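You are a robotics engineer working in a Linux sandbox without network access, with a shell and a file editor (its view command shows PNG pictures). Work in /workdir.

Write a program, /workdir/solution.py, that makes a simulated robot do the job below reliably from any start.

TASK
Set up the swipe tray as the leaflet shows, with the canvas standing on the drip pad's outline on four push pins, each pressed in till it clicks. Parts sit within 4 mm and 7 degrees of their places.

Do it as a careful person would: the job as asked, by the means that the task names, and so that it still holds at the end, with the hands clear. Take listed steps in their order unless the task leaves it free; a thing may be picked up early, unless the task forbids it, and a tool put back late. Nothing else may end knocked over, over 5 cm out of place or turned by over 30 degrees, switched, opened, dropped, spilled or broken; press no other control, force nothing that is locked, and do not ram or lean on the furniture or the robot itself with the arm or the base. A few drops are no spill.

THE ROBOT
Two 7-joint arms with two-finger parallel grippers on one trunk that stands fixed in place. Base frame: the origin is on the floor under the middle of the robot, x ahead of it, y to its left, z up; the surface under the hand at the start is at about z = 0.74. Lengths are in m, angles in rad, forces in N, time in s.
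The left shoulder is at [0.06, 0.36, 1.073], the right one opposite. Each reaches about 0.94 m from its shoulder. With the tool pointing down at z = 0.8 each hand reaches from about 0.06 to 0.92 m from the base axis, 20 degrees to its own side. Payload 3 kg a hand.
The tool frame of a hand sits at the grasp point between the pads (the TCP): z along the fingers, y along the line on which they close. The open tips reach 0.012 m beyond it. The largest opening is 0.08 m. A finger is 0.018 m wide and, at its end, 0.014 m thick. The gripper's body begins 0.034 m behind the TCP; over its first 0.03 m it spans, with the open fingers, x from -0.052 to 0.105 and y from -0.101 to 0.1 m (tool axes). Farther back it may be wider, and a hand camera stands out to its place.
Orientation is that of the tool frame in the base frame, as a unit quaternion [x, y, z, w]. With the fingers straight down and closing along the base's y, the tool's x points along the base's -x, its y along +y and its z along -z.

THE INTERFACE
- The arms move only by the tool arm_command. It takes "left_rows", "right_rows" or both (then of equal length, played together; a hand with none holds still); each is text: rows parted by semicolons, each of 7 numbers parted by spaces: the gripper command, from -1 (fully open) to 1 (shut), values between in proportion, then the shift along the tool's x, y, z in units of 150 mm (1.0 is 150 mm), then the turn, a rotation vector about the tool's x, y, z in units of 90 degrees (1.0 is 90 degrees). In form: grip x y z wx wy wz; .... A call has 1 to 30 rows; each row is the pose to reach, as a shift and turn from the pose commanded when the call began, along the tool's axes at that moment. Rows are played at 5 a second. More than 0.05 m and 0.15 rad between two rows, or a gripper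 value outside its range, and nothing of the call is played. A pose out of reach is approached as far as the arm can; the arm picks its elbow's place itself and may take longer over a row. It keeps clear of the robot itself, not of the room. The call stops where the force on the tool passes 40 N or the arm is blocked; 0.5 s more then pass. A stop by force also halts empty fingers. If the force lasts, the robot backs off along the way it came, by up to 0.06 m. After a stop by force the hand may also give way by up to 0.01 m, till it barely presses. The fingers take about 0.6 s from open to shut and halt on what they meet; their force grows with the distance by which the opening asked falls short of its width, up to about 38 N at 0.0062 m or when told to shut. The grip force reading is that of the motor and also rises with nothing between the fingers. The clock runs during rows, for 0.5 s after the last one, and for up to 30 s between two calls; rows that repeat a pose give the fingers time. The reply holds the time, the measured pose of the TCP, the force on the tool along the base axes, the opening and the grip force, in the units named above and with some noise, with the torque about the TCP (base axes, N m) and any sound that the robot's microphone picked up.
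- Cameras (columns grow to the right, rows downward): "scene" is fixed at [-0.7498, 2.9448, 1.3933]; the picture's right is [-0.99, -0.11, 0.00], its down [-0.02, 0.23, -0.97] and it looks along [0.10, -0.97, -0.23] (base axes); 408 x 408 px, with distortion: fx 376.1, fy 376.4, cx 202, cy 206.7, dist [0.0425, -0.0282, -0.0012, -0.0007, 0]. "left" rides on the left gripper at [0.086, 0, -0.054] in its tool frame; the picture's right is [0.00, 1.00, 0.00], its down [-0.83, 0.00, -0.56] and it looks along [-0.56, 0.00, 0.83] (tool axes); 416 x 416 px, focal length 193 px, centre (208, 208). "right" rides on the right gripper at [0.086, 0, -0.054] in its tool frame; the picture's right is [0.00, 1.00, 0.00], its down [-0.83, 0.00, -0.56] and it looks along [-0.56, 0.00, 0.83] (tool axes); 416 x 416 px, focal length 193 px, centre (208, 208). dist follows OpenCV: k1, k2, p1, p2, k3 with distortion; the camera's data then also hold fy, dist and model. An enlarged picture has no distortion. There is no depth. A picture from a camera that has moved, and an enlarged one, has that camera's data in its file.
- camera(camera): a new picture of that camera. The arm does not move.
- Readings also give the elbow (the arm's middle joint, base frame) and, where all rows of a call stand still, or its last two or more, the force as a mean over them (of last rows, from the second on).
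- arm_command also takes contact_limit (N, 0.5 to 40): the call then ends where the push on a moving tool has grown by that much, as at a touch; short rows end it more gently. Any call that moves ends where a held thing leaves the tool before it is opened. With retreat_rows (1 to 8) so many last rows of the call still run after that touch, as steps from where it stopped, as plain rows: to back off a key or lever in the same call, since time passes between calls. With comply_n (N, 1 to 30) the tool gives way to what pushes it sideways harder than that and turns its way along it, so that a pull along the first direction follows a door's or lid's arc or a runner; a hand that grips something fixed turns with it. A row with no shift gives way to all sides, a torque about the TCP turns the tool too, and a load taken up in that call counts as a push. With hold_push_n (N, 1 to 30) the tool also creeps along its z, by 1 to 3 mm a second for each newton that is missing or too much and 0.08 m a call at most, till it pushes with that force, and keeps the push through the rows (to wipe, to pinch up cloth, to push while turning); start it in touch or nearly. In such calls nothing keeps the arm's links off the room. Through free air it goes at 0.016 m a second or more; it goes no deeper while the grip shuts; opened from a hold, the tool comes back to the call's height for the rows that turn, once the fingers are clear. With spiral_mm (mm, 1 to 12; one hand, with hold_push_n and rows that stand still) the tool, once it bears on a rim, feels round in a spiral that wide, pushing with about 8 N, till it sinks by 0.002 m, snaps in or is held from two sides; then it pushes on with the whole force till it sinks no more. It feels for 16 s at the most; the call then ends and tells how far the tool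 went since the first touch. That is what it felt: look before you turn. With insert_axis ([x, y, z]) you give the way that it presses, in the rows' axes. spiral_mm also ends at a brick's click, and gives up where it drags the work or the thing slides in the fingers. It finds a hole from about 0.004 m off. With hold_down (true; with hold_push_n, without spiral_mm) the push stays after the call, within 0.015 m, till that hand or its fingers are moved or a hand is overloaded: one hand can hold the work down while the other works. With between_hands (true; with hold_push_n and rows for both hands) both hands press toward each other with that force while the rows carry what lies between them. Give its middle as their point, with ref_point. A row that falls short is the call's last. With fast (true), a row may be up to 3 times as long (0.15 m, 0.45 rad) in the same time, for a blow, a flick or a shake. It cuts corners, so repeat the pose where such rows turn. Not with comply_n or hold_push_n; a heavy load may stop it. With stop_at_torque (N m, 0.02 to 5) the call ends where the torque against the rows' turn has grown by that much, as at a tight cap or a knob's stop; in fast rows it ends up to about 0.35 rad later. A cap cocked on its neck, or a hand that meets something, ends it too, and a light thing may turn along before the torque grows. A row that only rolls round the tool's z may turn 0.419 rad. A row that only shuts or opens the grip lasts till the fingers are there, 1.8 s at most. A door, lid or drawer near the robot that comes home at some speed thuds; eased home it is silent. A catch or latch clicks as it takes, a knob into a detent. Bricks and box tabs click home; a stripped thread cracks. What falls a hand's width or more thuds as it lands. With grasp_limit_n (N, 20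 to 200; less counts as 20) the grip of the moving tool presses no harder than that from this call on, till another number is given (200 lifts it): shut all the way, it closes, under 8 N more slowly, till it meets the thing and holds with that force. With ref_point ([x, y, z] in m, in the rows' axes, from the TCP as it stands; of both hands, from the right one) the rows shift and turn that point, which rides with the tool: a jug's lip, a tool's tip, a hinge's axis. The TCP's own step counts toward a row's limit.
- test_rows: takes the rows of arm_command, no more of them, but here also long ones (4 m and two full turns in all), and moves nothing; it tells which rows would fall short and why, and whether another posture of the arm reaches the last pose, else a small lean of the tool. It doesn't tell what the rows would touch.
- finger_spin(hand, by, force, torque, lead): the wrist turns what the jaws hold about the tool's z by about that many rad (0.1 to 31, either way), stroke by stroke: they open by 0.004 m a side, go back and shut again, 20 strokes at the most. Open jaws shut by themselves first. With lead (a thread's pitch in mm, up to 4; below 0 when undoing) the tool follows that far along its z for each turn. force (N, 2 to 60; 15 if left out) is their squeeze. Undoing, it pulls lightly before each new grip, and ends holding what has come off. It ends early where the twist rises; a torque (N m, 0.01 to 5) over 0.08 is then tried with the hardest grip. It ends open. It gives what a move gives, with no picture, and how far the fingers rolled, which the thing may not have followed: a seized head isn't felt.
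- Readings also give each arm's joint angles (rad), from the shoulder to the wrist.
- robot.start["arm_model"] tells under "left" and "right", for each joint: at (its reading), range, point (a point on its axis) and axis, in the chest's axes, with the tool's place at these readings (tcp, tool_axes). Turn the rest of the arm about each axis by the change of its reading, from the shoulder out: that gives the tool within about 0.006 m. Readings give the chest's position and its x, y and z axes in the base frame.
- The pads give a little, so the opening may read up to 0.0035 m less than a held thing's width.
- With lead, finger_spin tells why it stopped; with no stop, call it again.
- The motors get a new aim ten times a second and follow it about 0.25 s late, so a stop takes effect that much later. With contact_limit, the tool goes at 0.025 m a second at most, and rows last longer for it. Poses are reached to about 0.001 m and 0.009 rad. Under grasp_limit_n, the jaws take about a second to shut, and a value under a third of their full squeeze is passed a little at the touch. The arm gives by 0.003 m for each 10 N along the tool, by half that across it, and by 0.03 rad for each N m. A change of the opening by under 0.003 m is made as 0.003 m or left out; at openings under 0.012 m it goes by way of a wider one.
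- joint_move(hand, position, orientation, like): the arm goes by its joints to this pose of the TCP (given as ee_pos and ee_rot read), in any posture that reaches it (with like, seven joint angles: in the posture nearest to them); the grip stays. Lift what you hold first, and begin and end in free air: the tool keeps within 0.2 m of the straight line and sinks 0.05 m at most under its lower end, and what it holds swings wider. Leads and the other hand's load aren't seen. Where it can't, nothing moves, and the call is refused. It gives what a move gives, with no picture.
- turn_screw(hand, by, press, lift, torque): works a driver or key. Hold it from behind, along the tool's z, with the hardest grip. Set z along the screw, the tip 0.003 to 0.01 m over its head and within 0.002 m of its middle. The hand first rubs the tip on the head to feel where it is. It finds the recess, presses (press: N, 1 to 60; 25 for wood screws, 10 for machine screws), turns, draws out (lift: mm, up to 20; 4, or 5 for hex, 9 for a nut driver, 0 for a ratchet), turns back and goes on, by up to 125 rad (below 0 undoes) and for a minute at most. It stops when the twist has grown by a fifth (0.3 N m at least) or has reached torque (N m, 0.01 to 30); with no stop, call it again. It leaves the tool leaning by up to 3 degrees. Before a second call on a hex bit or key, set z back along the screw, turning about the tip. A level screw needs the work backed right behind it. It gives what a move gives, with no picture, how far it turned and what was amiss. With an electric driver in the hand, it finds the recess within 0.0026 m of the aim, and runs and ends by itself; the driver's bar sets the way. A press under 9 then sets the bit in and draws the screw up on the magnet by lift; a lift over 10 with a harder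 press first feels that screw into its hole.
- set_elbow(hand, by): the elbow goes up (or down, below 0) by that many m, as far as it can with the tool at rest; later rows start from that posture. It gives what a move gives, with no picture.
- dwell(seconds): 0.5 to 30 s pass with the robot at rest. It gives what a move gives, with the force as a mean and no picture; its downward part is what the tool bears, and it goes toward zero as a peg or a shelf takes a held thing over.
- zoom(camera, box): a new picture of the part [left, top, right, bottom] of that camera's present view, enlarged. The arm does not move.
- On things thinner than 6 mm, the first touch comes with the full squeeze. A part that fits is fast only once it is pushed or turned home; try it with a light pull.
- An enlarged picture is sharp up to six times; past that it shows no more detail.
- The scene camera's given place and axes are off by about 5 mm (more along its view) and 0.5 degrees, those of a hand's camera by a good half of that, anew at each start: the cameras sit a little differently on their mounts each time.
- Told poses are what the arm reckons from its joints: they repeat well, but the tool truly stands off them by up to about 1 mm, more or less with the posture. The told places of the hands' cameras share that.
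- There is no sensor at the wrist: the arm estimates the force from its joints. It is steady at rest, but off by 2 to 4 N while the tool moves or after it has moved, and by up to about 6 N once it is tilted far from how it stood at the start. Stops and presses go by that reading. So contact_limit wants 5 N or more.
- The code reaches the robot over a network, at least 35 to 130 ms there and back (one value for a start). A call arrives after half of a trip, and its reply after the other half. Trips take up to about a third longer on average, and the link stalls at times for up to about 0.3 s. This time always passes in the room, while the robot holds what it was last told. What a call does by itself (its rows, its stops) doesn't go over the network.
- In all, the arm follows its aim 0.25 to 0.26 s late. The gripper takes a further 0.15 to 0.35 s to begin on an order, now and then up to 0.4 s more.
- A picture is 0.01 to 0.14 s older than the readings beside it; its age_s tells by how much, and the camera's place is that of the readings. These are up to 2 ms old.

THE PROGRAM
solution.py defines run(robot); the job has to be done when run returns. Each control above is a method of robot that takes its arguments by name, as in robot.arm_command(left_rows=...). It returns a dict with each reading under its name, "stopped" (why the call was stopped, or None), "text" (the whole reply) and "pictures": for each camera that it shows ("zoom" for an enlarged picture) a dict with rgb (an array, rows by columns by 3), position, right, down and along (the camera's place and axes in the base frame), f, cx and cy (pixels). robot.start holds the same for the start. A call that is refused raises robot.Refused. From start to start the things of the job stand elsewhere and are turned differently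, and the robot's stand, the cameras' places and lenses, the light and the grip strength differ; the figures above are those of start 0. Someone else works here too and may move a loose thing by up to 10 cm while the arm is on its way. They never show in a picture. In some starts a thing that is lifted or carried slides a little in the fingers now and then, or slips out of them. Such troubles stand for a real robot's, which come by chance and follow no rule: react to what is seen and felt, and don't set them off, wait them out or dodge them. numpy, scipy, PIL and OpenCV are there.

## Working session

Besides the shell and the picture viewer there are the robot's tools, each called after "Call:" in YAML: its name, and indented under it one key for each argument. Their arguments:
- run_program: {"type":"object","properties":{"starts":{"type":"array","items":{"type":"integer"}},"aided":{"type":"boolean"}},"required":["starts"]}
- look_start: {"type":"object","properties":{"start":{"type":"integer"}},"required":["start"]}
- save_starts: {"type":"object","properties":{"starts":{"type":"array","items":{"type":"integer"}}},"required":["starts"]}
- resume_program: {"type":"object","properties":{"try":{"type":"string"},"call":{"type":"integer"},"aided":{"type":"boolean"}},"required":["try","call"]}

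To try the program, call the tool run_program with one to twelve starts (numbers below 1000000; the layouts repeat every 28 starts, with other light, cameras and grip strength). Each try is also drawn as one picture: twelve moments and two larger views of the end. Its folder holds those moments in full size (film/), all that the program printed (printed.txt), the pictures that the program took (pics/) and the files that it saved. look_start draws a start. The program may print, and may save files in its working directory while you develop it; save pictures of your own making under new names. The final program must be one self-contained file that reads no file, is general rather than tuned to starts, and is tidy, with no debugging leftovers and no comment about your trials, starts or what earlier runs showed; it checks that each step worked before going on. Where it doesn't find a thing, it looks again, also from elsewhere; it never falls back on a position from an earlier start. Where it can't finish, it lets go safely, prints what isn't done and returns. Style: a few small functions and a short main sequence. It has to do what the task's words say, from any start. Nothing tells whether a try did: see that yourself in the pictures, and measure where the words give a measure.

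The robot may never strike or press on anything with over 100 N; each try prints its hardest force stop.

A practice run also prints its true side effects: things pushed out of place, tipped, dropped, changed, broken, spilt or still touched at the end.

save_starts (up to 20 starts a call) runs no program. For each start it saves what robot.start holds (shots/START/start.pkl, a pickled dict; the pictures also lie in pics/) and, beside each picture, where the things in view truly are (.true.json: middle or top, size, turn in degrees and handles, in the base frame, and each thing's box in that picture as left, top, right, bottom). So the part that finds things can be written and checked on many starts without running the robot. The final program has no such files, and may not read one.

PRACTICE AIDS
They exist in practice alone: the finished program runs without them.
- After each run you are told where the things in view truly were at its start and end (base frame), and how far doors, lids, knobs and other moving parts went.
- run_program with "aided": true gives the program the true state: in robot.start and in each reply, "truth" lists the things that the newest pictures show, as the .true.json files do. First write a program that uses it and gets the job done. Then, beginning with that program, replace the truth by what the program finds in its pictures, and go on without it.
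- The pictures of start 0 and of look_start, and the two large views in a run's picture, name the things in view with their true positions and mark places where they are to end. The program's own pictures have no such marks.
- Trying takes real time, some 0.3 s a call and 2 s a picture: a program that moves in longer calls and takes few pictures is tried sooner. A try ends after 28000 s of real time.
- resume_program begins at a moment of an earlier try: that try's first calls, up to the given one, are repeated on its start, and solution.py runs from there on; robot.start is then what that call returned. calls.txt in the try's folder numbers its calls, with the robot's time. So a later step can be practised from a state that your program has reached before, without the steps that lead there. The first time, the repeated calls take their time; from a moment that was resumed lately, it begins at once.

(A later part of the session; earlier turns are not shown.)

```bash
cd /workdir; cat dev/p7_handle.py
```

```text
# ---------------------------------------------------------------- looking closely

def squared(frame, across):
    """A round part's frame, spun so that its y axis lies as near as it can to across."""
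    axis = frame[:3, 2]
    x = unit(np.cross(across if abs(axis @ across) < 0.9 else np.roll(across, 1), axis))
    return pose(frame[:3, 3], np.column_stack([x, np.cross(axis, x), axis]))


def close_views(scene, arms, point, radius, lean=28):
    """Two enlarged pictures of a place from different sides."""
    ground = scene.ground()
    options = grid(radius + np.array([0.14, 0.22]), range(-150, 181, 30), lean + np.array([-13, 0, 12]))
    for arm in arms:
        goals = np.array([arm.aimed(point, *option) for option in options])
        eyes = (goals @ arm.camera)[:, :3, 3]
        free = ground.clears(carried(goals, np.concatenate(hand_points(0.08))), 16, 0.02)
        hidden = ~ground.clears(np.linspace(point, eyes, 40, axis=1)[:, 8:], 2, 0)
        postures, costs = arm.postures(goals, ground)
        costs = np.where(free, costs + 8 * options[:, 0] + np.abs(options[:, 2] - lean) / 40 + 20 * hidden, np.inf)
        costs += np.random.random(len(costs)) * 0.3 * len(scene.empty)
        sights = unit(eyes - point)
        pairs = costs[:, None] + costs + 40 * np.maximum(sights @ sights.T - 0.75, 0)
        if np.isfinite(pairs.min()):
            views = []
            for k in np.unravel_index(pairs.argmin(), pairs.shape):
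                arm.travel(goals[k], postures[k], scene.use(arm))
                views.append(arm.zoom(point, radius))
            return views
    raise Trouble("there is no place to look from")


def measure(scene, thing, views):
    """Find a part near its supposed place in the views; tells whether it was seen."""
    model = thing.model
    frames = turned(thing.frame, [0] if model.round and model is not STYLUS else range(-12, 13, 3))
    if model.radius < 0.04:
        frames += [pose(thing.place, attitude[:3, :3]) for attitude in (np.eye(4), *model.attitudes)]
    frame, agreement = locate(model, frames, cube(3, 5, 2), views)
    note('inspect', thing.name, frame, agreement, frame[:3, 3] - thing.place, views=views, model=model)
    if agreement > 0.45:
        level = unit(np.cross(Z, frame[:3, 2])) if angle(frame[:3, 2], Z) % 175 > 5 else Y
        thing.frame = squared(frame, level) if model.round else frame
    return agreement > 0.45


def inspect(scene, thing):
    """Measure a part, and its near neighbours, from close by."""
    radius, scene.focus = thing.model.radius, thing
    views = close_views(scene, scene.arms_for(thing), thing.place, radius + 0.035)
    if not measure(scene, thing, views):
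        scene.empty.append(thing.place)
        raise Trouble(f"the {thing.name} is not where it was")
    for other in scene.loose:
        if other is not thing and other.model is PIN and np.linalg.norm(other.place - thing.place) < radius + 0.035:
            measure(scene, other, views)
    return views


def confirm(model, frame, view):
    """Make sure by one picture that something has not been moved; gives the shift by which it shows off."""
    found, agreement = refit(model, frame, view, (3, 2, 1.5) + FINE)
    note('confirm', found, agreement, found[:3, 3] - frame[:3, 3], views=[view], model=model)
    if agreement < 0.4 or np.linalg.norm(found[:3, 3] - frame[:3, 3]) > 0.004:
        raise Trouble("something has been moved")
    return found[:3, 3] - frame[:3, 3]


def weigh_up(scene, arm):
    """Measure how the part lies in the fingers; tells whether it has slid."""
    thing, model, old = arm.held, arm.held.model, arm.held.frame
    if arm.width < 0.002:
        raise Trouble(f"the {thing.name} has slipped out")
    views = [arm.zoom(thing.place, model.radius + 0.012), scene.watch(arm, thing.place, model.radius + 0.012)]
    frame, agreement = fit(model, old, views, COARSE[1:] + FINE)
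    first = agreement
    if agreement < 0.58:
        pivot = arm.tool[:3, 3]
        swung = [pose(pivot, turn(axis, by)) @ pose(-pivot) @ old
                 for axis in arm.tool[:3, 1:3].T for by in (*range(-40, 41, 8), -4, 4)]
        frame, agreement = best_of([(frame, agreement + 0.08), locate(model, swung, cube(3, 3), views)])
    note('in hand', thing.name, inverse(arm.tool) @ frame, first, agreement, apply(inverse(arm.tool), frame[:3, 3]) - arm.hold[:3, 3], angle(old[:3, 2], frame[:3, 2]), arm.width, views=views, model=model, frame=frame)
    if agreement > 0.4:
        sight = unit(frame[:3, 3] - views[0].eye)
        frame = shifted(frame, np.clip((thing.place - frame[:3, 3]) @ sight, -0.0015, 0.0015) * sight)
        arm.take(thing, squared(frame, arm.tool[:3, 1]) if model.round else frame)
    return angle(old[:3, 2], thing.frame[:3, 2]) > 5 or np.linalg.norm(old[:3, 3] - thing.place) > 0.005


# ---------------------------------------------------------------- picking and placing

def set_down(scene, arm, goal):
    """Lower the held part to its goal; where it meets a rim, try a little to each side."""
    tool = goal @ inverse(arm.hold)
    for aside in mm((0, 0, 0), (2.5, 0, 0), (-2.5, 0, 0), (0, 2.5, 0), (0, -2.5, 0)):
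        arm.move(shifted(tool, aside + (arm.tool[2, 3] - tool[2, 3]) * Z))
        arm.move(shifted(tool, aside), contact_limit=7)
        note('down', aside, arm.tool[:3, 3] - tool[:3, 3], arm.force / 1000)
        if arm.tool[2, 3] < tool[2, 3] + 0.0045:
            return
        arm.move(shifted(arm.tool, 0.006 * Z))
    raise Trouble(f"the {arm.held.name} has met something on its way down")


class Seat:
    """Where a part may be put: its frames on a base, how far the hand may lean there, and how it goes in."""

    def __init__(self, base, model, frames, lean=70, put=set_down):
        self.base, self.lean, self.put = base, lean, put
        self.frames = (np.reshape(frames, (-1, 1, 4, 4)) @ model.spins).reshape(-1, 4, 4)

    @property
    def goals(self):
        return self.base.frame @ self.frames

    def bears(self, thing, metres=0.0055, degrees=6):
        """Whether the part sits here."""
        off = inverse(thing.frame) @ self.goals
        cosines = off[:, 2, 2] if thing.model.round else np.trace(off[:, :3, :3], axis1=1, axis2=2) / 2 - 0.5
        near = (np.linalg.norm(off[:, :2, 3], axis=1) < metres) & (np.abs(off[:, 2, 3]) < 0.003)
        return np.any(near & (cosines > np.cos(np.radians(degrees))))


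def leaning(tools):
    """How far each tool pose leans from straight down (degrees), and what that costs."""
    leans, rolls = np.degrees(np.arccos(np.clip(-tools[..., 2, 2], -1, 1))), np.abs(tools[..., 2, 1])
    return leans, np.where(rolls < 0.3, (leans / 40) ** 2 + 3 * rolls, np.inf)


def appraise(arm, ground, tools, widths, lean=70, efforts=0):
    """For tool poses round a part: the cost (endless where it won't do), the posture and the fingers' margin."""
    leans, costs = leaning(tools)
    costs = np.where(leans < lean, costs + efforts, np.inf)
    room, postures = np.zeros(len(tools), int), np.zeros((len(tools), 7))
    possible = np.isfinite(costs)
    room[possible] = ground.room(tools[possible], np.broadcast_to(widths, len(tools))[possible])
    costs = np.where(room > 0, costs + 3 / np.maximum(room, 1), np.inf)
    order = np.argsort(costs)[:np.isfinite(costs).sum()]
    total = np.full(len(tools), np.inf)
    for first in range(0, len(order), 100):
        batch = order[first:first + 100]
        if first and total.min() < costs[batch[0]] + 0.5:
            break
        postures[batch], strain = arm.postures(tools[batch], ground)
        total[batch] = costs[batch] + strain
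    return total, postures, room


def plan(scene, ground, arm, thing, seat, allowed):
    """The cheapest allowed grasp that also lets the part be put on the seat: cost, pose, posture, width, margin."""
    model, goals = thing.model, seat.goals
    leans, ahead = leaning(goals[::len(goals) // 300 * 2 + 1, None] @ model.grasps[allowed])
    ahead = np.where(leans < seat.lean, ahead, np.inf).min(0)
    which = np.tile(np.flatnonzero(allowed), len(model.spins))
    ahead = np.tile(ahead, len(model.spins))
    tools = (thing.frame @ model.spins[:, None] @ model.grasps[allowed]).reshape(-1, 4, 4)
    efforts = model.efforts[which] + ahead
    for tool in scene.spurned:
        efforts = efforts + 3 * (np.abs(tools - tool) * [1, 1, 1, 40] < 0.25).all((1, 2))
    best = (np.inf,)
    for _ in range(12):
        costs, postures, room = appraise(arm, ground, tools, model.widths[which], efforts=efforts)
        for k in np.argsort(costs)[:6]:
            if costs[k] + 0.5 >= best[0]:
                return best
            grasp, width = model.grasps[which[k]], model.widths[which[k]]
            cost = costs[k] - ahead[k] + appraise(arm, ground, goals @ grasp, width, seat.lean)[0].min()
            best = min(best, (cost, tools[k], postures[k], width, room[k]), key=lambda option: option[0])
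            efforts[which == which[k]] = np.inf
    return best


def pick(scene, arm, thing, tool, posture, width, room):
    model = thing.model
    scene.spurned.append(tool)
    arm.travel(shifted(tool, model.hover), posture, scene.use(arm))
    arm.grip(opening_for(width, room))
    confirm(model, thing.frame, arm.zoom(thing.place, model.radius + 0.01))
    arm.reach(tool, contact_limit=10)
    arm.grip(0, grasp_limit_n=model.squeeze)
    note('gripped', arm.side, thing.name, arm.tool, inverse(arm.tool) @ thing.frame, width, arm.width, room)
    if not max(0.002, width - 0.014) < arm.width < width + 0.004:
        raise Trouble(f"the fingers missed the {thing.name}")
    arm.take(thing, thing.frame)
    arm.reach(shifted(tool, model.hover))
    scene.spurned.pop()


def deliver(scene, arm, seat):
    """Carry the held part to a seat, put it in and let go."""
    thing, sure = arm.held, seat.base is not scene.board
    for _ in range(4):
        ground = scene.use(arm)
        tools = seat.goals @ inverse(arm.hold)
        costs, postures, room = appraise(arm, ground, tools, arm.width + 0.002, seat.lean)
        best = costs.argmin()
        if not np.isfinite(costs[best]):
            raise Trouble(f"the {thing.name} cannot be put down as it is held")
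        arm.travel(shifted(tools[best], thing.model.hover), postures[best], ground)
        if not sure and board_has_moved(scene, arm):
            find_board(scene)
            sure = True
        elif not weigh_up(scene, arm):
            goal = squared(seat.goals[best], thing.frame[:3, 1]) if thing.model.round else seat.goals[best]
            arm.reach(shifted(goal @ inverse(arm.hold), thing.model.hover))
            note('over', goal, arm.tool, room[best])
            seat.put(scene, arm, goal)
            arm.held, scene.focus = None, thing
            arm.grip(opening_for(arm.width + 0.002, room[best]))
            return arm.reach(shifted(arm.tool, thing.model.hover))
    raise Trouble(f"the {thing.name} does not keep still")


def rests(scene, thing, tilt, seat=None):
    """Free places for a part at a tilt; given a seat, those from which it can be lifted straight into that."""
    model = thing.model
    ground = scene.floor([other for other in scene.standing() if other is not thing])
    spots = [*[(x, y, BOARD_TOP) for x in (-55, 0, 55, 110) for y in (-355, -300, -245, 245, 300, 355)],
             *[(x, y, 0) for x in (-40, 40) for y in (-60, 0, 60)]]
    disc = np.concatenate([ring(part * (model.radius + 0.012), 0.002, 40)[0] for part in (0, 0.3, 0.6, 1)])
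    spots = [spot for spot in spots if ground.clears(scene.at(*spot) + disc, 8, 0)]
    spots = sorted(spots, key=lambda spot: np.linalg.norm(scene.at(*spot) - thing.place))
    frames = np.array([shifted(frame, mm(*spot)) for spot in spots[:4 if tilt else None]
                       for frame in model.resting(tilt, 30)]).reshape(-1, 4, 4)
    if seat and len(frames):
        grasp, width = model.grasps[0], model.widths[0]
        arm = min(scene.arms_for(thing), key=lambda arm: appraise(arm, ground, seat.goals @ grasp, width)[0].min())
        costs = np.array([appraise(arm, ground, scene.board.frame @ frame @ model.spins @ grasp, width)[0].min()
                          for frame in frames])
        frames = frames[costs < costs.min() + 0.7]
    return Seat(scene.board, model, frames)


def routes(scene, thing, seat):
    """The seat, then the rests by way of which a part can get there, each with the grasps that it allows."""
    model = thing.model
    yield seat, model.firm
    if thing.name != "canvas":
        if len(model.tilts) > 1:
            yield rests(scene, thing, model.tilts[0], seat), model.firm
        else:
            yield Seat(scene.board, model, model.perches), model.firm
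        lying = min(model.tilts, key=lambda tilt: abs(tilt - 90))
        for tilt in (lying, lying + 20, lying - 20):
            yield rests(scene, thing, tilt), np.full(len(model.firm), True)
        if scene.holder(thing):
            yield rests(scene, thing, thing.tilt), None


def advance(scene, thing, seat, toll):
    """Move a part once: to its seat, or else to a rest on the way. Each detour costs the toll."""
    if not scene.holder(thing):
        ground, best = scene.ground(), (np.inf,)
        for rank, (goal, allowed) in enumerate(routes(scene, thing, seat)):
            for extra, arm in enumerate(scene.arms_for(thing)):
                if len(goal.frames) and rank * toll + extra + 3 < best[0]:
                    cost, *grasp = plan(scene, ground, arm, thing, goal, allowed)
                    note('plan', thing.name, rank, arm.side, cost)
                    best = min(best, (cost + rank * toll + extra, arm, grasp, rank), key=lambda option: option[0])
            if best[0] < (rank + 1) * toll + 3:
                break
        if not np.isfinite(best[0]):
            raise Trouble(f"the {thing.name} cannot be gripped where it lies")
        pick(scene, best[1], thing, *best[2])
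    arm, ground = scene.holder(thing), scene.ground()
    for goal, _ in routes(scene, thing, seat):
        if np.isfinite(appraise(arm, ground, goal.goals @ inverse(arm.hold), arm.width + 0.002, goal.lean)[0]).any():
            return deliver(scene, arm, goal)
    raise Trouble(f"the {thing.name} cannot be put down as it is held")


def install(scene, thing, seat, **tolerance):
    """Move a part until it is seen to sit on its seat."""
    for moves in range(1, 7):
        if not scene.holder(thing):
            inspect(scene, thing)
            if seat.bears(thing, **tolerance):
                return
        advance(scene, thing, seat, 4 * moves)
        if thing not in scene.loose + scene.set:
            return
    raise Trouble(f"the {thing.name} does not come to sit")
```

```bash
cd /workdir; cat dev/p8_steps.py dev/p9_main.py dev/dbg.py dev/x_once.py
```

```text
# ---------------------------------------------------------------- the pins

def lay_canvas(scene):
    """Have the canvas lie face down on the pad, which bears all its corners."""
    canvas = scene.find("canvas")
    seat = Seat(scene.board, canvas.model, turned(pose(mm(0, 0, 8.5)), (-90, 90)), lean=15)
    install(scene, canvas, seat, metres=0.012, degrees=8)
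    return canvas


def push_till_click(arm):
    """Push down in small steps until a click is heard or the force is high, then take the load off."""
    arm.clicked = False
    for _ in range(14):
        if arm.clicked or abs(arm.force[2]) > 31 or arm.move(shifted(arm.tool, -0.0015 * Z)):
            break
        note('   push', arm.tool[2, 3], arm.force / 1000)
    for _ in range(3):
        if abs(arm.force[2]) > 5:
            arm.move(shifted(arm.tool, abs(arm.force[2]) * 0.00027 * Z))
    note('   eased', arm.tool[2, 3], arm.force / 1000, arm.clicked)
    return arm.clicked


def press_in(scene, arm, goal):
    """Feel the held pin into its hole and press it home; from then on it belongs to the canvas."""
    canvas = scene.focus = scene.find("canvas")
    mouth = goal @ pose(mm(0, 0, -11.5))
    view = arm.zoom(mouth[:3, 3], 0.03)
    view.hide(apply(arm.held.frame, PIN.hull))
    tool = shifted(goal @ inverse(arm.hold), confirm(HOLE, mouth, view))
    aim = np.zeros(3)
    for _ in range(5):
        arm.move(shifted(tool, aim + 0.016 * Z))
        arm.move(shifted(tool, aim + 0.012 * Z))
        free = arm.force
        arm.move(shifted(tool, aim + 0.002 * Z), step=0.002, contact_limit=12)
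        note('feel', aim, arm.tool[:3, 3] - tool[:3, 3], (arm.force - free) / 1000)
        if arm.tool[2, 3] < tool[2, 3] + 0.0077:
            break
        aim += 0.001 * unit((arm.force - free) * [1, 1, 0])
    else:
        raise Trouble("the pin does not find its hole")
    hole = min(HOLES, key=lambda hole: np.linalg.norm(apply(canvas.frame, mm(*hole, 20)) - goal[:3, 3]))
    if not push_till_click(arm):
        scene.unclicked.append(hole)
    scene.loose.remove(arm.held)
    scene.pinned = tuple(sorted((*scene.pinned, hole)))
    canvas.model = canvas_model(scene.pinned)


def press_home(scene, canvas, hole):
    """Press once more, with the shut fingers, on a pin that has not clicked."""
    arm, top = scene.left, apply(canvas.frame, mm(*hole, 31.5 + 11))
    arm.go(turned(pose(top + 0.04 * Z, DOWN), range(0, 360, 30)), scene.use(arm))
    arm.grip(0, grasp_limit_n=200)
    arm.move(shifted(arm.tool, -0.04 * Z), contact_limit=8)
    if push_till_click(arm) or arm.tool[2, 3] < top[2] + 0.001:
        scene.unclicked.remove(hole)
    arm.reach(shifted(arm.tool, 0.05 * Z))


def pin_canvas(scene):
    """Press pins into the canvas until each corner has one that has clicked."""
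    for _ in range(2 * len(HOLES)):
        held = [pin for pin in scene.named("pin") if scene.holder(pin)]
        canvas = scene.find("canvas") if held else lay_canvas(scene)
        if scene.unclicked and not held:
            press_home(scene, canvas, scene.unclicked[0])
        elif len(scene.pinned) < len(HOLES):
            seats = [pose(mm(*hole, 20)) for hole in HOLES if hole not in scene.pinned]
            pin = min(held or scene.named("pin") or [scene.find("pin")], key=lambda pin: pin.tilt)
            install(scene, pin, Seat(canvas, PIN, seats, lean=13, put=press_in))
        else:
            return
    raise Trouble("a pin does not click")


# ---------------------------------------------------------------- turning the canvas over
# All these frames and moves are in the board's frame.

CANVAS_PLACES = turned(pose(mm(0, 0, 31.5), DOWN), (-90, 90))
THICKNESS_GRIP = pose(mm(35.5, -95.5, 31.5), np.column_stack([-X, Z, Y]))
TO_HANDOVER = pose(mm(0, 0, 220), turn(Y, 145)) @ pose(mm(0, 0, -31.5))


def tipped(degrees):
    """The move that tips the standing canvas up about the far rim of its +y pins."""
    pivot = mm(0, 97.5, 1.15)
    return pose(pivot * [1, 1, 0], turn(X, -degrees)) @ pose(-pivot)


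def spatula_path():
    """Poses that lower the tipped canvas on the lower finger of the open hand and draw that out from under it."""
    path = []
    for degrees, pitch, along in np.linspace((15.8, 25, -3.5), (-0.5, 45, 6), 24):
        edge = apply(tipped(degrees), mm(35.5, -101.5, 23))
        axes = turn(X, -pitch) @ THICKNESS_GRIP[:3, :3]
        path.append(pose(edge - axes @ mm(0, -40, along), axes))
    return np.array(path + [shifted(path[-1], mm(0, -8 * k, 6 * k)) for k in (0.5, 1, 2, 3)])


def nearest(frames, frame):
    return min(frames, key=lambda other: angle(other[:3, 0], frame[:3, 0]))


def hand_over(scene, canvas):
    """The left hand lifts the canvas, and the right one takes it across its thickness."""
    left, right, board = scene.left, scene.right, scene.board.frame
    seat = Seat(scene.board, canvas.model, TO_HANDOVER @ CANVAS_PLACES)
    far_bar = apply(inverse(board) @ canvas.frame, canvas.model.grasps[:, :3, 3])[:, 1] > 0.06
    cost, *grasp = plan(scene, scene.use(left), left, canvas, seat, far_bar)
    if not np.isfinite(cost):
        raise Trouble("the canvas cannot be handed over")
    pick(scene, left, canvas, *grasp)
    goal = nearest(seat.goals, canvas.frame)
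    left.reach(goal @ inverse(left.hold))
    weigh_up(scene, left)
    take = canvas.frame @ inverse(goal) @ board @ TO_HANDOVER @ THICKNESS_GRIP
    right.grip(0.08)
    right.go([take @ pose(mm(0, 0, -80))], scene.floor(scene.loose + scene.set))
    right.reach(take, contact_limit=10)
    right.grip(0, grasp_limit_n=200)
    note('taken', right.width, left.force / 1000, right.force / 1000, right.posture / 1000)
    if not 0.012 < right.width < 0.02:
        raise Trouble("the right hand missed the canvas")
    right.take(canvas, canvas.frame)
    left.held = None
    left.grip(0.045)
    left.reach(left.tool @ pose(mm(0, 0, -60)))


def stand_up(scene, canvas):
    """Roll the canvas face up in the right hand and let it down onto its pins."""
    right = scene.right
    for look_again in (True, False):
        right.go([scene.board.frame @ pose(mm(0, 0, 160)) @ THICKNESS_GRIP], scene.use(right))
        if not (look_again and board_has_moved(scene, right)):
            break
        find_board(scene)
    weigh_up(scene, right)
    board = scene.board.frame
    place = nearest(CANVAS_PLACES, inverse(board) @ canvas.frame)
    start = tipped(25) @ place @ inverse(right.hold)
    start[0, 3] = max(start[0, 3], THICKNESS_GRIP[0, 3])
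    start, path = board @ start, board @ pose((start - THICKNESS_GRIP)[0, 3] * X) @ spatula_path()
    right.reach(shifted(start, 0.04 * Z))
    note('tipped', start, inverse(board @ tipped(25) @ THICKNESS_GRIP) @ start)
    right.move(start, step=0.004)
    note('feet', right.force / 1000)
    right.held, canvas.frame = None, board @ place
    right.play([right.tool] * 12, np.linspace(0.019, 0.08, 12).tolist())
    for part in (path[:12], path[12:24], path[24:]):
        stopped = right.play(part)
        note('spatula', stopped, right.force / 1000, right.tool[:3, 3] - part[-1][:3, 3])
    right.reach(shifted(right.tool, 0.1 * Z))


def nudge(scene, canvas, goal):
    """Push the side of the standing canvas that sticks out most back to its line, with both open fingers."""
    sides = [goal @ pose(mm(0, 0, -1.5), turn(Z, yaw)) @ pose(mm(half, 0, 0))
             for yaw, half in ((0, 101.5), (90, 76), (180, 101.5), (270, 76))]
    outs = [apply(inverse(side) @ canvas.frame @ inverse(goal) @ side, mm((0, -50, 0), (0, 50, 0)))[:, 0].max()
            for side in sides]
    side, out = sides[np.argmax(outs)], max(outs)
    across = apply(inverse(side), canvas.place)[1]
    tools = np.array([side @ pose((out + 0.019, across, 0), turn(Z, yaw)) for yaw in (0, 180)])
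    ground = scene.ground()
    for arm in scene.arms:
        costs, postures, _ = appraise(arm, ground, tools, 0.08)
        if np.isfinite(costs.min()):
            tool, way = tools[costs.argmin()], -side[:3, 0]
            arm.travel(shifted(tool, 0.05 * Z), postures[costs.argmin()], scene.use(arm))
            arm.grip(0.08)
            arm.reach(tool, contact_limit=10)
            arm.move(shifted(tool, (out + 0.01) * way), step=0.003, contact_limit=10)
            arm.move(shifted(arm.tool, -0.006 * way))
            canvas.frame = shifted(canvas.frame, 0.7 * out * way)
            return arm.reach(shifted(arm.tool, 0.05 * Z))
    raise Trouble("the canvas cannot be pushed to its place")


def stand_canvas(scene):
    """Have the canvas stand face up on the pad's outline."""
    canvas = scene.find("canvas")
    if scene.holder(canvas) is not scene.right and canvas.tilt < 90:
        hand_over(scene, lay_canvas(scene))
    if scene.holder(canvas):
        stand_up(scene, canvas)
    seat = Seat(scene.board, canvas.model, CANVAS_PLACES)
    for pushes in range(10):
        inspect(scene, canvas)
        if seat.bears(canvas, 0.0018 + 0.0002 * pushes, 2):
            return scene.finish(canvas)
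        nudge(scene, canvas, nearest(seat.goals, canvas.frame))
    raise Trouble("the canvas does not come to its place")


# ---------------------------------------------------------------- the whole job

SEATS = {**{f"{colour} pot": [pose(mm(*well, TRAY_FLOOR + 22.5))] for colour, well in WELLS.items()},
         "card": turned(pose(mm(*SLOT, TRAY_FLOOR + 37.6)), (-90, 90)), "stylus": [pose(mm(*TUBE, TRAY_FLOOR + 65))]}


def put_in(scene, name):
    """Have a pot, the card or the stylus sit in its place on the tray."""
    thing = scene.find(name)
    install(scene, thing, Seat(scene.board, thing.model, SEATS[name]))
    scene.finish(thing)


def regroup(scene, thorough):
    """After a mishap: lift the hands, and look anew for the part in question, or else for all."""
    for arm in scene.arms:
        if arm.held and arm.width < 0.002:
            scene.focus, arm.held = arm.held, None
        if not arm.held and arm.opening < 0.002:
            arm.grip(min(arm.width + 0.012, 0.08))
        if arm.tool[2, 3] < scene.at(0, 0, 130)[2]:
            arm.move(shifted(arm.tool, 0.06 * Z))
    for thing in [scene.focus, *scene.loose * thorough]:
        scene.lose(thing)
    survey(scene)


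def get_ready(scene):
    find_board(scene)
    find_leaflets(scene)
    for arm in scene.arms:
        calibrate(scene, arm)
    find_leaflets(scene)
    survey(scene)


def persist(scene, step, *arguments):
    """Do a step, starting afresh after each mishap; tells whether it was done."""
    for attempt in range(7):
        try:
            if attempt and step is not get_ready:
                regroup(scene, thorough=attempt % 3 == 0)
            note('STEP', step.__name__, *arguments, attempt, time.process_time())
            step(scene, *arguments)
            return True
        except (Trouble, scene.left.robot.Refused) as trouble:
            note('TROUBLE', trouble)
            print(f"Trying again: {trouble}.")
    return False


def run(robot):
    robot = Counted(robot)
    scene = Scene(robot)
    steps = [(get_ready,), (pin_canvas,), (stand_canvas,), *[(put_in, name) for name in SEATS]]
    for step in steps:
        if not persist(scene, *step):
            break
    for arm in scene.arms:
        scene.park(arm)


# ---- debugging aids
import pickle, time
np.set_printoptions(precision=4, suppress=True, linewidth=200)
LOG = open('log.txt', 'w')
STORE = []
CALLS = [0]
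def note(*args, views=(), model=None, frame=None):
    out = []
    for a in args:
        if isinstance(a, np.ndarray) and a.shape == (4, 4):
            if frame is None: frame = a
            out.append('[%.1f %.1f %.1f | tilt %.1f dir %.1f yaw %.1f]' % (*(a[:3, 3] * 1000), angle(a[:3, 2], Z), np.degrees(np.arctan2(a[1, 2], a[0, 2])), heading(a)))
        elif isinstance(a, np.ndarray): out.append(str(np.round(a * 1000, 1).tolist()))
        elif isinstance(a, float): out.append('%.4g' % a)
        else: out.append(str(a))
    tag = ''
    if views:
        tag = '#%d' % len(STORE)
        name = [k for k, v in {**globals(), **POTS}.items() if v is model and v is not None] or ([tuple(tuple(np.round(s.at[:2] * 1000, 1).tolist()) for s in model.solids[1:])] if model else [])
        STORE.append(dict(args=out, frame=frame, model=name[0] if name else None, views=[dict(vars(v), rgb=v.rgb.astype(np.uint8), blurred={}) for v in views]))
        pickle.dump(STORE[-1], open('v%03d.pkl' % (len(STORE) - 1), 'wb')); STORE[-1] = None
    print('c%d' % CALLS[0], *out, tag, file=LOG, flush=True)
class Counted:
    def __init__(self, robot): self.robot = robot; self.start = robot.start; self.Refused = robot.Refused; self.TRUTH = [robot.start.get('truth')]
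    def __getattr__(self, name):
        def call(**k):
            CALLS[0] += 1
            try: r = getattr(self.robot, name)(**k)
            except self.Refused as e:
                note('   REFUSED', name, str(e)[:200]); raise
            if r.get('truth') and r.get('pictures'): self.TRUTH.append(r['truth'])
            extra = [l for l in r['text'].split('\n') if l and l != 'taken' and 'cx and cy' not in l and not l.startswith(('stops so', 'left', 'right', 'chest', 'time', 'pictures'))]
            if extra: note('   ', name, [e[:70] for e in extra])
            return r
        return call

def save_state(scene):
    things = scene.loose + scene.set
    state = dict(board=scene.board.frame, leaflets=[t.frame for t in scene.leaflets], loose=[(t.name, t.frame) for t in scene.loose], set=[(t.name, t.frame) for t in scene.set],
                 plain={k: getattr(scene, k) for k in ('pinned', 'unclicked', 'empty', 'spurned', 'zones', 'clutter')},
                 arms=[dict({k: v for k, v in vars(a).items() if k not in ('robot', 'chain', 'held')}, chain=vars(a.chain), held=things.index(a.held) if a.held in things else None) for a in scene.arms])
    pickle.dump(state, open('s%04d.pkl' % CALLS[0], 'wb'))
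def load_state(robot, state):
    scene = Scene.__new__(Scene); vars(scene).update(state['plain']); scene.focus = None
    model = lambda n: {**POTS, 'card': CARD, 'stylus': STYLUS, 'pin': PIN}.get(n) or canvas_model(scene.pinned)
    scene.board = Thing('board', BOARD, state['board']); scene.leaflets = [Thing('leaflet', LEAFLET, f) for f in state['leaflets']]
    scene.loose, scene.set = [[Thing(n, model(n), f) for n, f in state[k]] for k in ('loose', 'set')]
    arms = []
    for d in state['arms']:
        a = Arm.__new__(Arm); vars(a).update(d); a.robot = robot; a.chain = Chain.__new__(Chain); vars(a.chain).update(d['chain'])
        a.held = None if d['held'] is None else (scene.loose + scene.set)[d['held']]; arms.append(a)
    scene.arms = scene.left, scene.right = arms
    return scene

def persist(scene, step, *arguments):
    for attempt in range(TRIES):
        try:
            if attempt and step is not get_ready:
                regroup(scene, thorough=attempt % 3 == 0)
            note('STEP', step.__name__, *arguments, attempt, time.process_time())
            save_state(scene)
            step(scene, *arguments)
            return True
        except (Trouble, scene.left.robot.Refused) as trouble:
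            import traceback
            note('TROUBLE', trouble, ' < '.join('%s:%d' % (f.name, f.lineno) for f in traceback.extract_tb(trouble.__traceback__)[::-1]))
    return False
TRIES = 4
```

```bash
cd /workdir; ls; ls runs | tail -30; cat dev/vw.py dev/mock.py dev/lg.py dev/rs.sh dev/b.sh dev/ed.py
```

```text
__pycache__
dev
pics
runs
shots
solution.py
start0
003_start1
004_start0
005_start0
006_start0
007_start0
008_start0
008_start5
009_start0
010_start13
011_start13
012_start2
012_start7
013_start2
014_start13
015_start29
015_start33
015_start36
015_start42
015_start45
015_start50
015_start51
015_start52
016_start0
017_start0
018_start0
019_start0
020_start0
021_start0
021_start1
021_start2
import sys,glob,json,pickle,os,time
for _f in sorted(glob.glob('/workdir/dev/p[0-9]*.py')): exec(compile(open(_f).read(),_f,'exec'))
np.set_printoptions(precision=4,suppress=True,linewidth=200)
def mk(d):
    v=View.__new__(View); v.trust=10; v.__dict__.update(d); v.rgb=v.rgb.astype(np.float32); v.blurred={}; v.free=d.get('free',np.ones(v.rgb.shape[:2],np.uint8)); return v
def load(path,mount=np.eye(4)):
    c=json.load(open(path[:-4]+'.json')); c['rgb']=cv2.imread(path)[:,:,::-1].copy(); return View(c,mount)
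def rect(v,O,ex,ey,xr,yr,res,grid=0.01):
    xs=np.arange(xr[0],xr[1],res); ys=np.arange(yr[0],yr[1],res)
    P=np.array(O)+xs[None,:,None]*np.array(ex)+ys[:,None,None]*np.array(ey)
    uv=v.pixels(P).astype(np.float32)
    im=cv2.remap(np.ascontiguousarray(v.rgb[:,:,::-1]).astype(np.uint8),uv[...,0],uv[...,1],cv2.INTER_CUBIC)
    if grid:
        o=im.copy()
        for k in range(int(np.ceil(xr[0]/grid)),int(np.floor(xr[1]/grid))+1):
            x=int(round((k*grid-xr[0])/res)); cv2.line(o,(x,0),(x,len(ys)),(0,0,255) if k%5==0 else (255,255,0),1); cv2.putText(im,'%g'%round(k*grid*1000),(x+1,10),0,0.3,(255,0,255))
        for k in range(int(np.ceil(yr[0]/grid)),int(np.floor(yr[1]/grid))+1):
            y=int(round((k*grid-yr[0])/res)); cv2.line(o,(0,y),(len(xs),y),(0,0,255) if k%5==0 else (255,255,0),1); cv2.putText(im,'%g'%round(k*grid*1000),(0,y-1),0,0.3,(255,0,255))
        im=cv2.addWeighted(im,0.8,o,0.2,0)
    return im
def bgr(v): return np.ascontiguousarray(v.rgb[:,:,::-1]).astype(np.uint8)
def dots(im,uv,col=(0,0,255),k=1):
    for u,v in np.asarray(uv).reshape(-1,2):
        u,v=int(round((u+.5)*k-.5)),int(round((v+.5)*k-.5))
        if 0<=u<im.shape[1] and 0<=v<im.shape[0]: im[v,u]=col
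    return im
def sheet(ims,n=4,path='/tmp/a.png',size=None,flip=False):
    ims=[i[::-1,::-1] if flip else i for i in ims]
    if size: ims=[cv2.resize(i,(size,size),interpolation=cv2.INTER_AREA) for i in ims]
    h=max(i.shape[0] for i in ims); w=max(i.shape[1] for i in ims)
    ims=[np.pad(i,((0,h-i.shape[0]),(0,w-i.shape[1]),(0,0))) for i in ims]
    while len(ims)%n: ims.append(ims[0]*0)
    cv2.imwrite(path,np.vstack([np.hstack(ims[i:i+n]) for i in range(0,len(ims),n)]))

def draw(v,model,frame,im=None,col=(0,0,255),k=1):
    im=cv2.resize(bgr(v),None,fx=k,fy=k) if im is None else im
    for i,(p,n,c,w) in enumerate(model.edges(frame,v,True)): dots(im,v.pixels(p),col if i==0 else (255,0,255),k)
    return im
def big(v,m,f,k=2,half=None,fine=True):
    im=cv2.resize(bgr(v),None,fx=k,fy=k,interpolation=cv2.INTER_CUBIC)
    for i,(pp,n,cu,w) in enumerate(m.edges(f,v,fine)):
        for u in np.clip((v.pixels(pp)+.5)*k-.5,-9999,9999): cv2.circle(im,tuple(np.round(u).astype(int).tolist()),1,(0,0,255) if i==0 else (255,0,255),-1 if k>2 else 1)
    if half:
        c=np.clip((v.pixels(f[:3,3])*k).astype(int),half,int(416*k)-half); im=im[c[1]-half:c[1]+half,c[0]-half:c[0]+half]
    return im
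def note(*a,**k): pass
def stored(run,k):
    d=pickle.load(open(glob.glob(f'/workdir/runs/{run}*')[0]+'/v%03d.pkl'%k,'rb')); d['views']=[mk(v) for v in d['views']]; m=d['model']; d['model']=canvas_model(m) if isinstance(m,tuple) else canvas_model(tuple(HOLES)) if m is None and 'canvas' in d['args'] else {**globals(),**POTS}.get(m) if m and m[0]!='_' else None; return d
def show(run,ks,n=5,size=380):
    ims=[]
    for k in ks:
        d=stored(run,k)
        for v in d['views']:
            im=(big(v,d['model'],d['frame'],2) if d['model'] else cv2.resize(bgr(v),None,fx=2,fy=2))
            im=im[::-1,::-1].copy(); cv2.putText(im,'%d %s'%(k,d['args'][0]),(8,40),0,1.3,(0,255,255),3); ims.append(im)
    sheet(ims,n,size=size)
"""Kinematic stand-in for the robot: tests planning only."""
from dev.vw import *
import dev.vw as W
L=pickle.load(open('dev/layouts.pkl','rb'))
LOG=[]
def note(*a,**k): LOG.append(a)
W.note=note
class Rb:
    class Refused(Exception): pass
def setp(arm,q):
    arm.posture=q; arm.tool=arm.chain.forward(q[None])[0][0]
    if arm.held: arm.held.frame=arm.tool@arm.hold
def play(self,poses,openings=None,**o):
    for p in poses:
        q,ok=self.chain.solve(p[None],[self.posture],steps=12); setp(self,q[0])
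    if openings is not None: self.opening=self.width=openings[-1]
    STAT['calls']+=1
Arm.play=play
def swing(self,goal,posture): setp(self,posture); STAT['calls']+=1
Arm.swing=swing
class V:
    def hide(self,*a): pass
    hide_hand=hide
Arm.zoom=lambda *a:V(); Arm.look=Arm.zoom
STAT={'calls':0}
def make(n,seed=0):
    rng=np.random.default_rng(seed*100+n)
    r=Rb(); r.start=pickle.load(open(f'shots/{n}/start.pkl','rb')); S=Scene(r)
    tr,fr=L[n]; T={}
    for t in tr: T[t['name']]=t
    tray=T['swipe tray']['centre']; S.board.frame=pose([tray[0]-0.043,tray[1],0.7528])
    lf=T.get('swipe tray leaflet',dict(centre=[tray[0]+0.34,tray[1]-0.02],yaw=-90))
    S.leaflets=[Thing('l',LEAFLET,pose([*lf['centre'][:2],0.74],turn(Z,lf['yaw']+90))@pose(mm(55,0,0))),Thing('m',LEAFLET,pose(S.at(599,522,TABLE)))]
    c=T['small blank canvas']
    things=[Thing('canvas',canvas_model(()),pose(c['centre'],turn(Z,c['yaw'])))]+[Thing('pin',PIN,f) for f in fr]
    for name,m in POTS.items():
        t=T.get(name.replace(' ',' paint '))
        if t: things.append(Thing(name,m,pose(t['centre'],turn(Z,rng.uniform(0,360))@turn(Y,80 if t['tilt']>45 else 0))))
    things+=[Thing('card',CARD,S.board.frame@CARD.perches[0]),Thing('stylus',STYLUS,S.board.frame@STYLUS.perches[0])]
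    return S,things
import sys,glob,re
# usage: lg.py RUN [regex] [from] [to]
for d in sorted(glob.glob(f'/workdir/runs/{sys.argv[1]}*')):
    pat=sys.argv[2] if len(sys.argv)>2 else 'STEP|TROUBLE|REFUSED|plan.*[0-9]$|eased'
    a,b=(int(sys.argv[3]) if len(sys.argv)>3 else 0),(int(sys.argv[4]) if len(sys.argv)>4 else 99999)
    print('==',d.split('/')[-1])
    for l in open(d+'/log.txt'):
        m=re.match(r'c(\d+)',l)
        if m and a<=int(m[1])<=b and re.search(pat,l):
            l=l.rstrip().replace('| tilt ','t').replace(' dir ',' d').replace(' yaw ',' y').replace(', ',' ')
            l=re.sub(r' t0\.[0-4] d\S+',' t0',l); l=re.sub(r'([dy]-?\d+)\.\d',r'\1',l) if 'canvas' not in l and 'b' not in l[:12] else l
            print(l[:230])
#!/bin/sh
# rs.sh RUN CALL 'python statements using scene' : build a solution that resumes from a saved state
cd /workdir; python3 - "$@" <<'P'
import sys,glob,base64
run,call,code=sys.argv[1:4]
b=base64.b64encode(open(glob.glob(f'runs/{run}*')[0]+'/s%04d.pkl'%int(call),'rb').read())
open('/tmp/x_resume.py','w').write(f'''
def run(robot):
    import base64
    robot = Counted(robot); CALLS[0] = {call}
    scene = load_state(robot, pickle.loads(base64.b64decode({b!r})))
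'''+''.join('    '+l+'\n' for l in code.split('\n')))
P
dev/b.sh dev/x_once.py /tmp/x_resume.py
#!/bin/sh
cd /workdir; cat dev/p[0-9]*.py dev/dbg.py "$@" > solution.py; python3 -m py_compile solution.py
def sub(path, a, b, new):
    path='/workdir/dev/'+path; s=open(path).read(); i=s.index(a); j=s.index(b,i) if b else len(s); open(path,'w').write(s[:i]+new+s[j:])
def rep(path, a, new):
    path='/workdir/dev/'+path; s=open(path).read(); assert a in s, a; open(path,'w').write(s.replace(a,new))
```

```bash
cd /workdir; for r in runs/021*; do echo == $r; python3 dev/lg.py $(basename $r) | cut -c1-190 | head -60; done
```

```text
== runs/021_start0
== 021_start0
c0 STEP get_ready 0 0.8889
c42 STEP pin_canvas 0 20.62
c127    eased 0.791 [1.7 -0.4 3.1] True
c183    eased 0.7913 [1.2 -1.2 4.1] True
c269 TROUBLE the pin does not find its hole press_in:1427 < deliver:1307 < advance:1368 < install:1379 < pin_canvas:1457 < persist:1706
c280 STEP pin_canvas 1 87.29
c332 TROUBLE something has been moved confirm:1165 < press_in:1415 < deliver:1307 < advance:1368 < install:1379 < pin_canvas:1457 < persist:1706
c343 STEP pin_canvas 2 108.7
c349 TROUBLE something has been moved confirm:1165 < press_in:1415 < deliver:1307 < advance:1368 < install:1379 < pin_canvas:1457 < persist:1706
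c372 STEP pin_canvas 3 129.8
c393 TROUBLE the pin does not find its hole press_in:1427 < deliver:1307 < advance:1368 < install:1379 < pin_canvas:1457 < persist:1706
== runs/021_start1
== 021_start1
c0 STEP get_ready 0 0.8685
c10 TROUBLE the left arm finds no free way travel:630 < go:616 < glance:974 < calibrate:1027 < get_ready:1614 < persist:1706
c10 STEP get_ready 1 2.632
c18 TROUBLE the left arm finds no free way travel:630 < go:616 < glance:974 < calibrate:1027 < get_ready:1614 < persist:1706
c18 STEP get_ready 2 3.936
c26 TROUBLE the left arm finds no free way travel:630 < go:616 < glance:974 < calibrate:1027 < get_ready:1614 < persist:1706
c26 STEP get_ready 3 5.225
c34 TROUBLE the left arm finds no free way travel:630 < go:616 < glance:974 < calibrate:1027 < get_ready:1614 < persist:1706
== runs/021_start2
== 021_start2
c0 STEP get_ready 0 0.8929
c14 TROUBLE the leaflet is not to be seen find_leaflets:1021 < get_ready:1612 < persist:1706
c14 STEP get_ready 1 3.995
c26 TROUBLE the leaflet is not to be seen find_leaflets:1021 < get_ready:1612 < persist:1706
c26 STEP get_ready 2 6.569
c34 TROUBLE the leaflet is not to be seen find_leaflets:1021 < get_ready:1612 < persist:1706
c34 STEP get_ready 3 8.275
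c44 TROUBLE the leaflet is not to be seen find_leaflets:1021 < get_ready:1612 < persist:1706
```

```bash
cd /workdir; ls runs/021_start0 | head -20; ls runs/020_start0/*.png runs/020_start0/film | head -30
```

```text
calls.txt
film
film.png
log.txt
pics
printed.txt
s0000.pkl
s0042.pkl
s0280.pkl
s0343.pkl
s0372.pkl
solution.py
v000.pkl
v001.pkl
v002.pkl
v003.pkl
v004.pkl
v005.pkl
v006.pkl
v007.pkl
runs/020_start0/film.png

runs/020_start0/film:
00_597s.png
01_628s.png
02_661s.png
03_735s.png
04_774s.png
05_816s.png
06_861s.png
07_908s.png
08_957s.png
09_1064s.png
10_1122s.png
11_1169s.png
```

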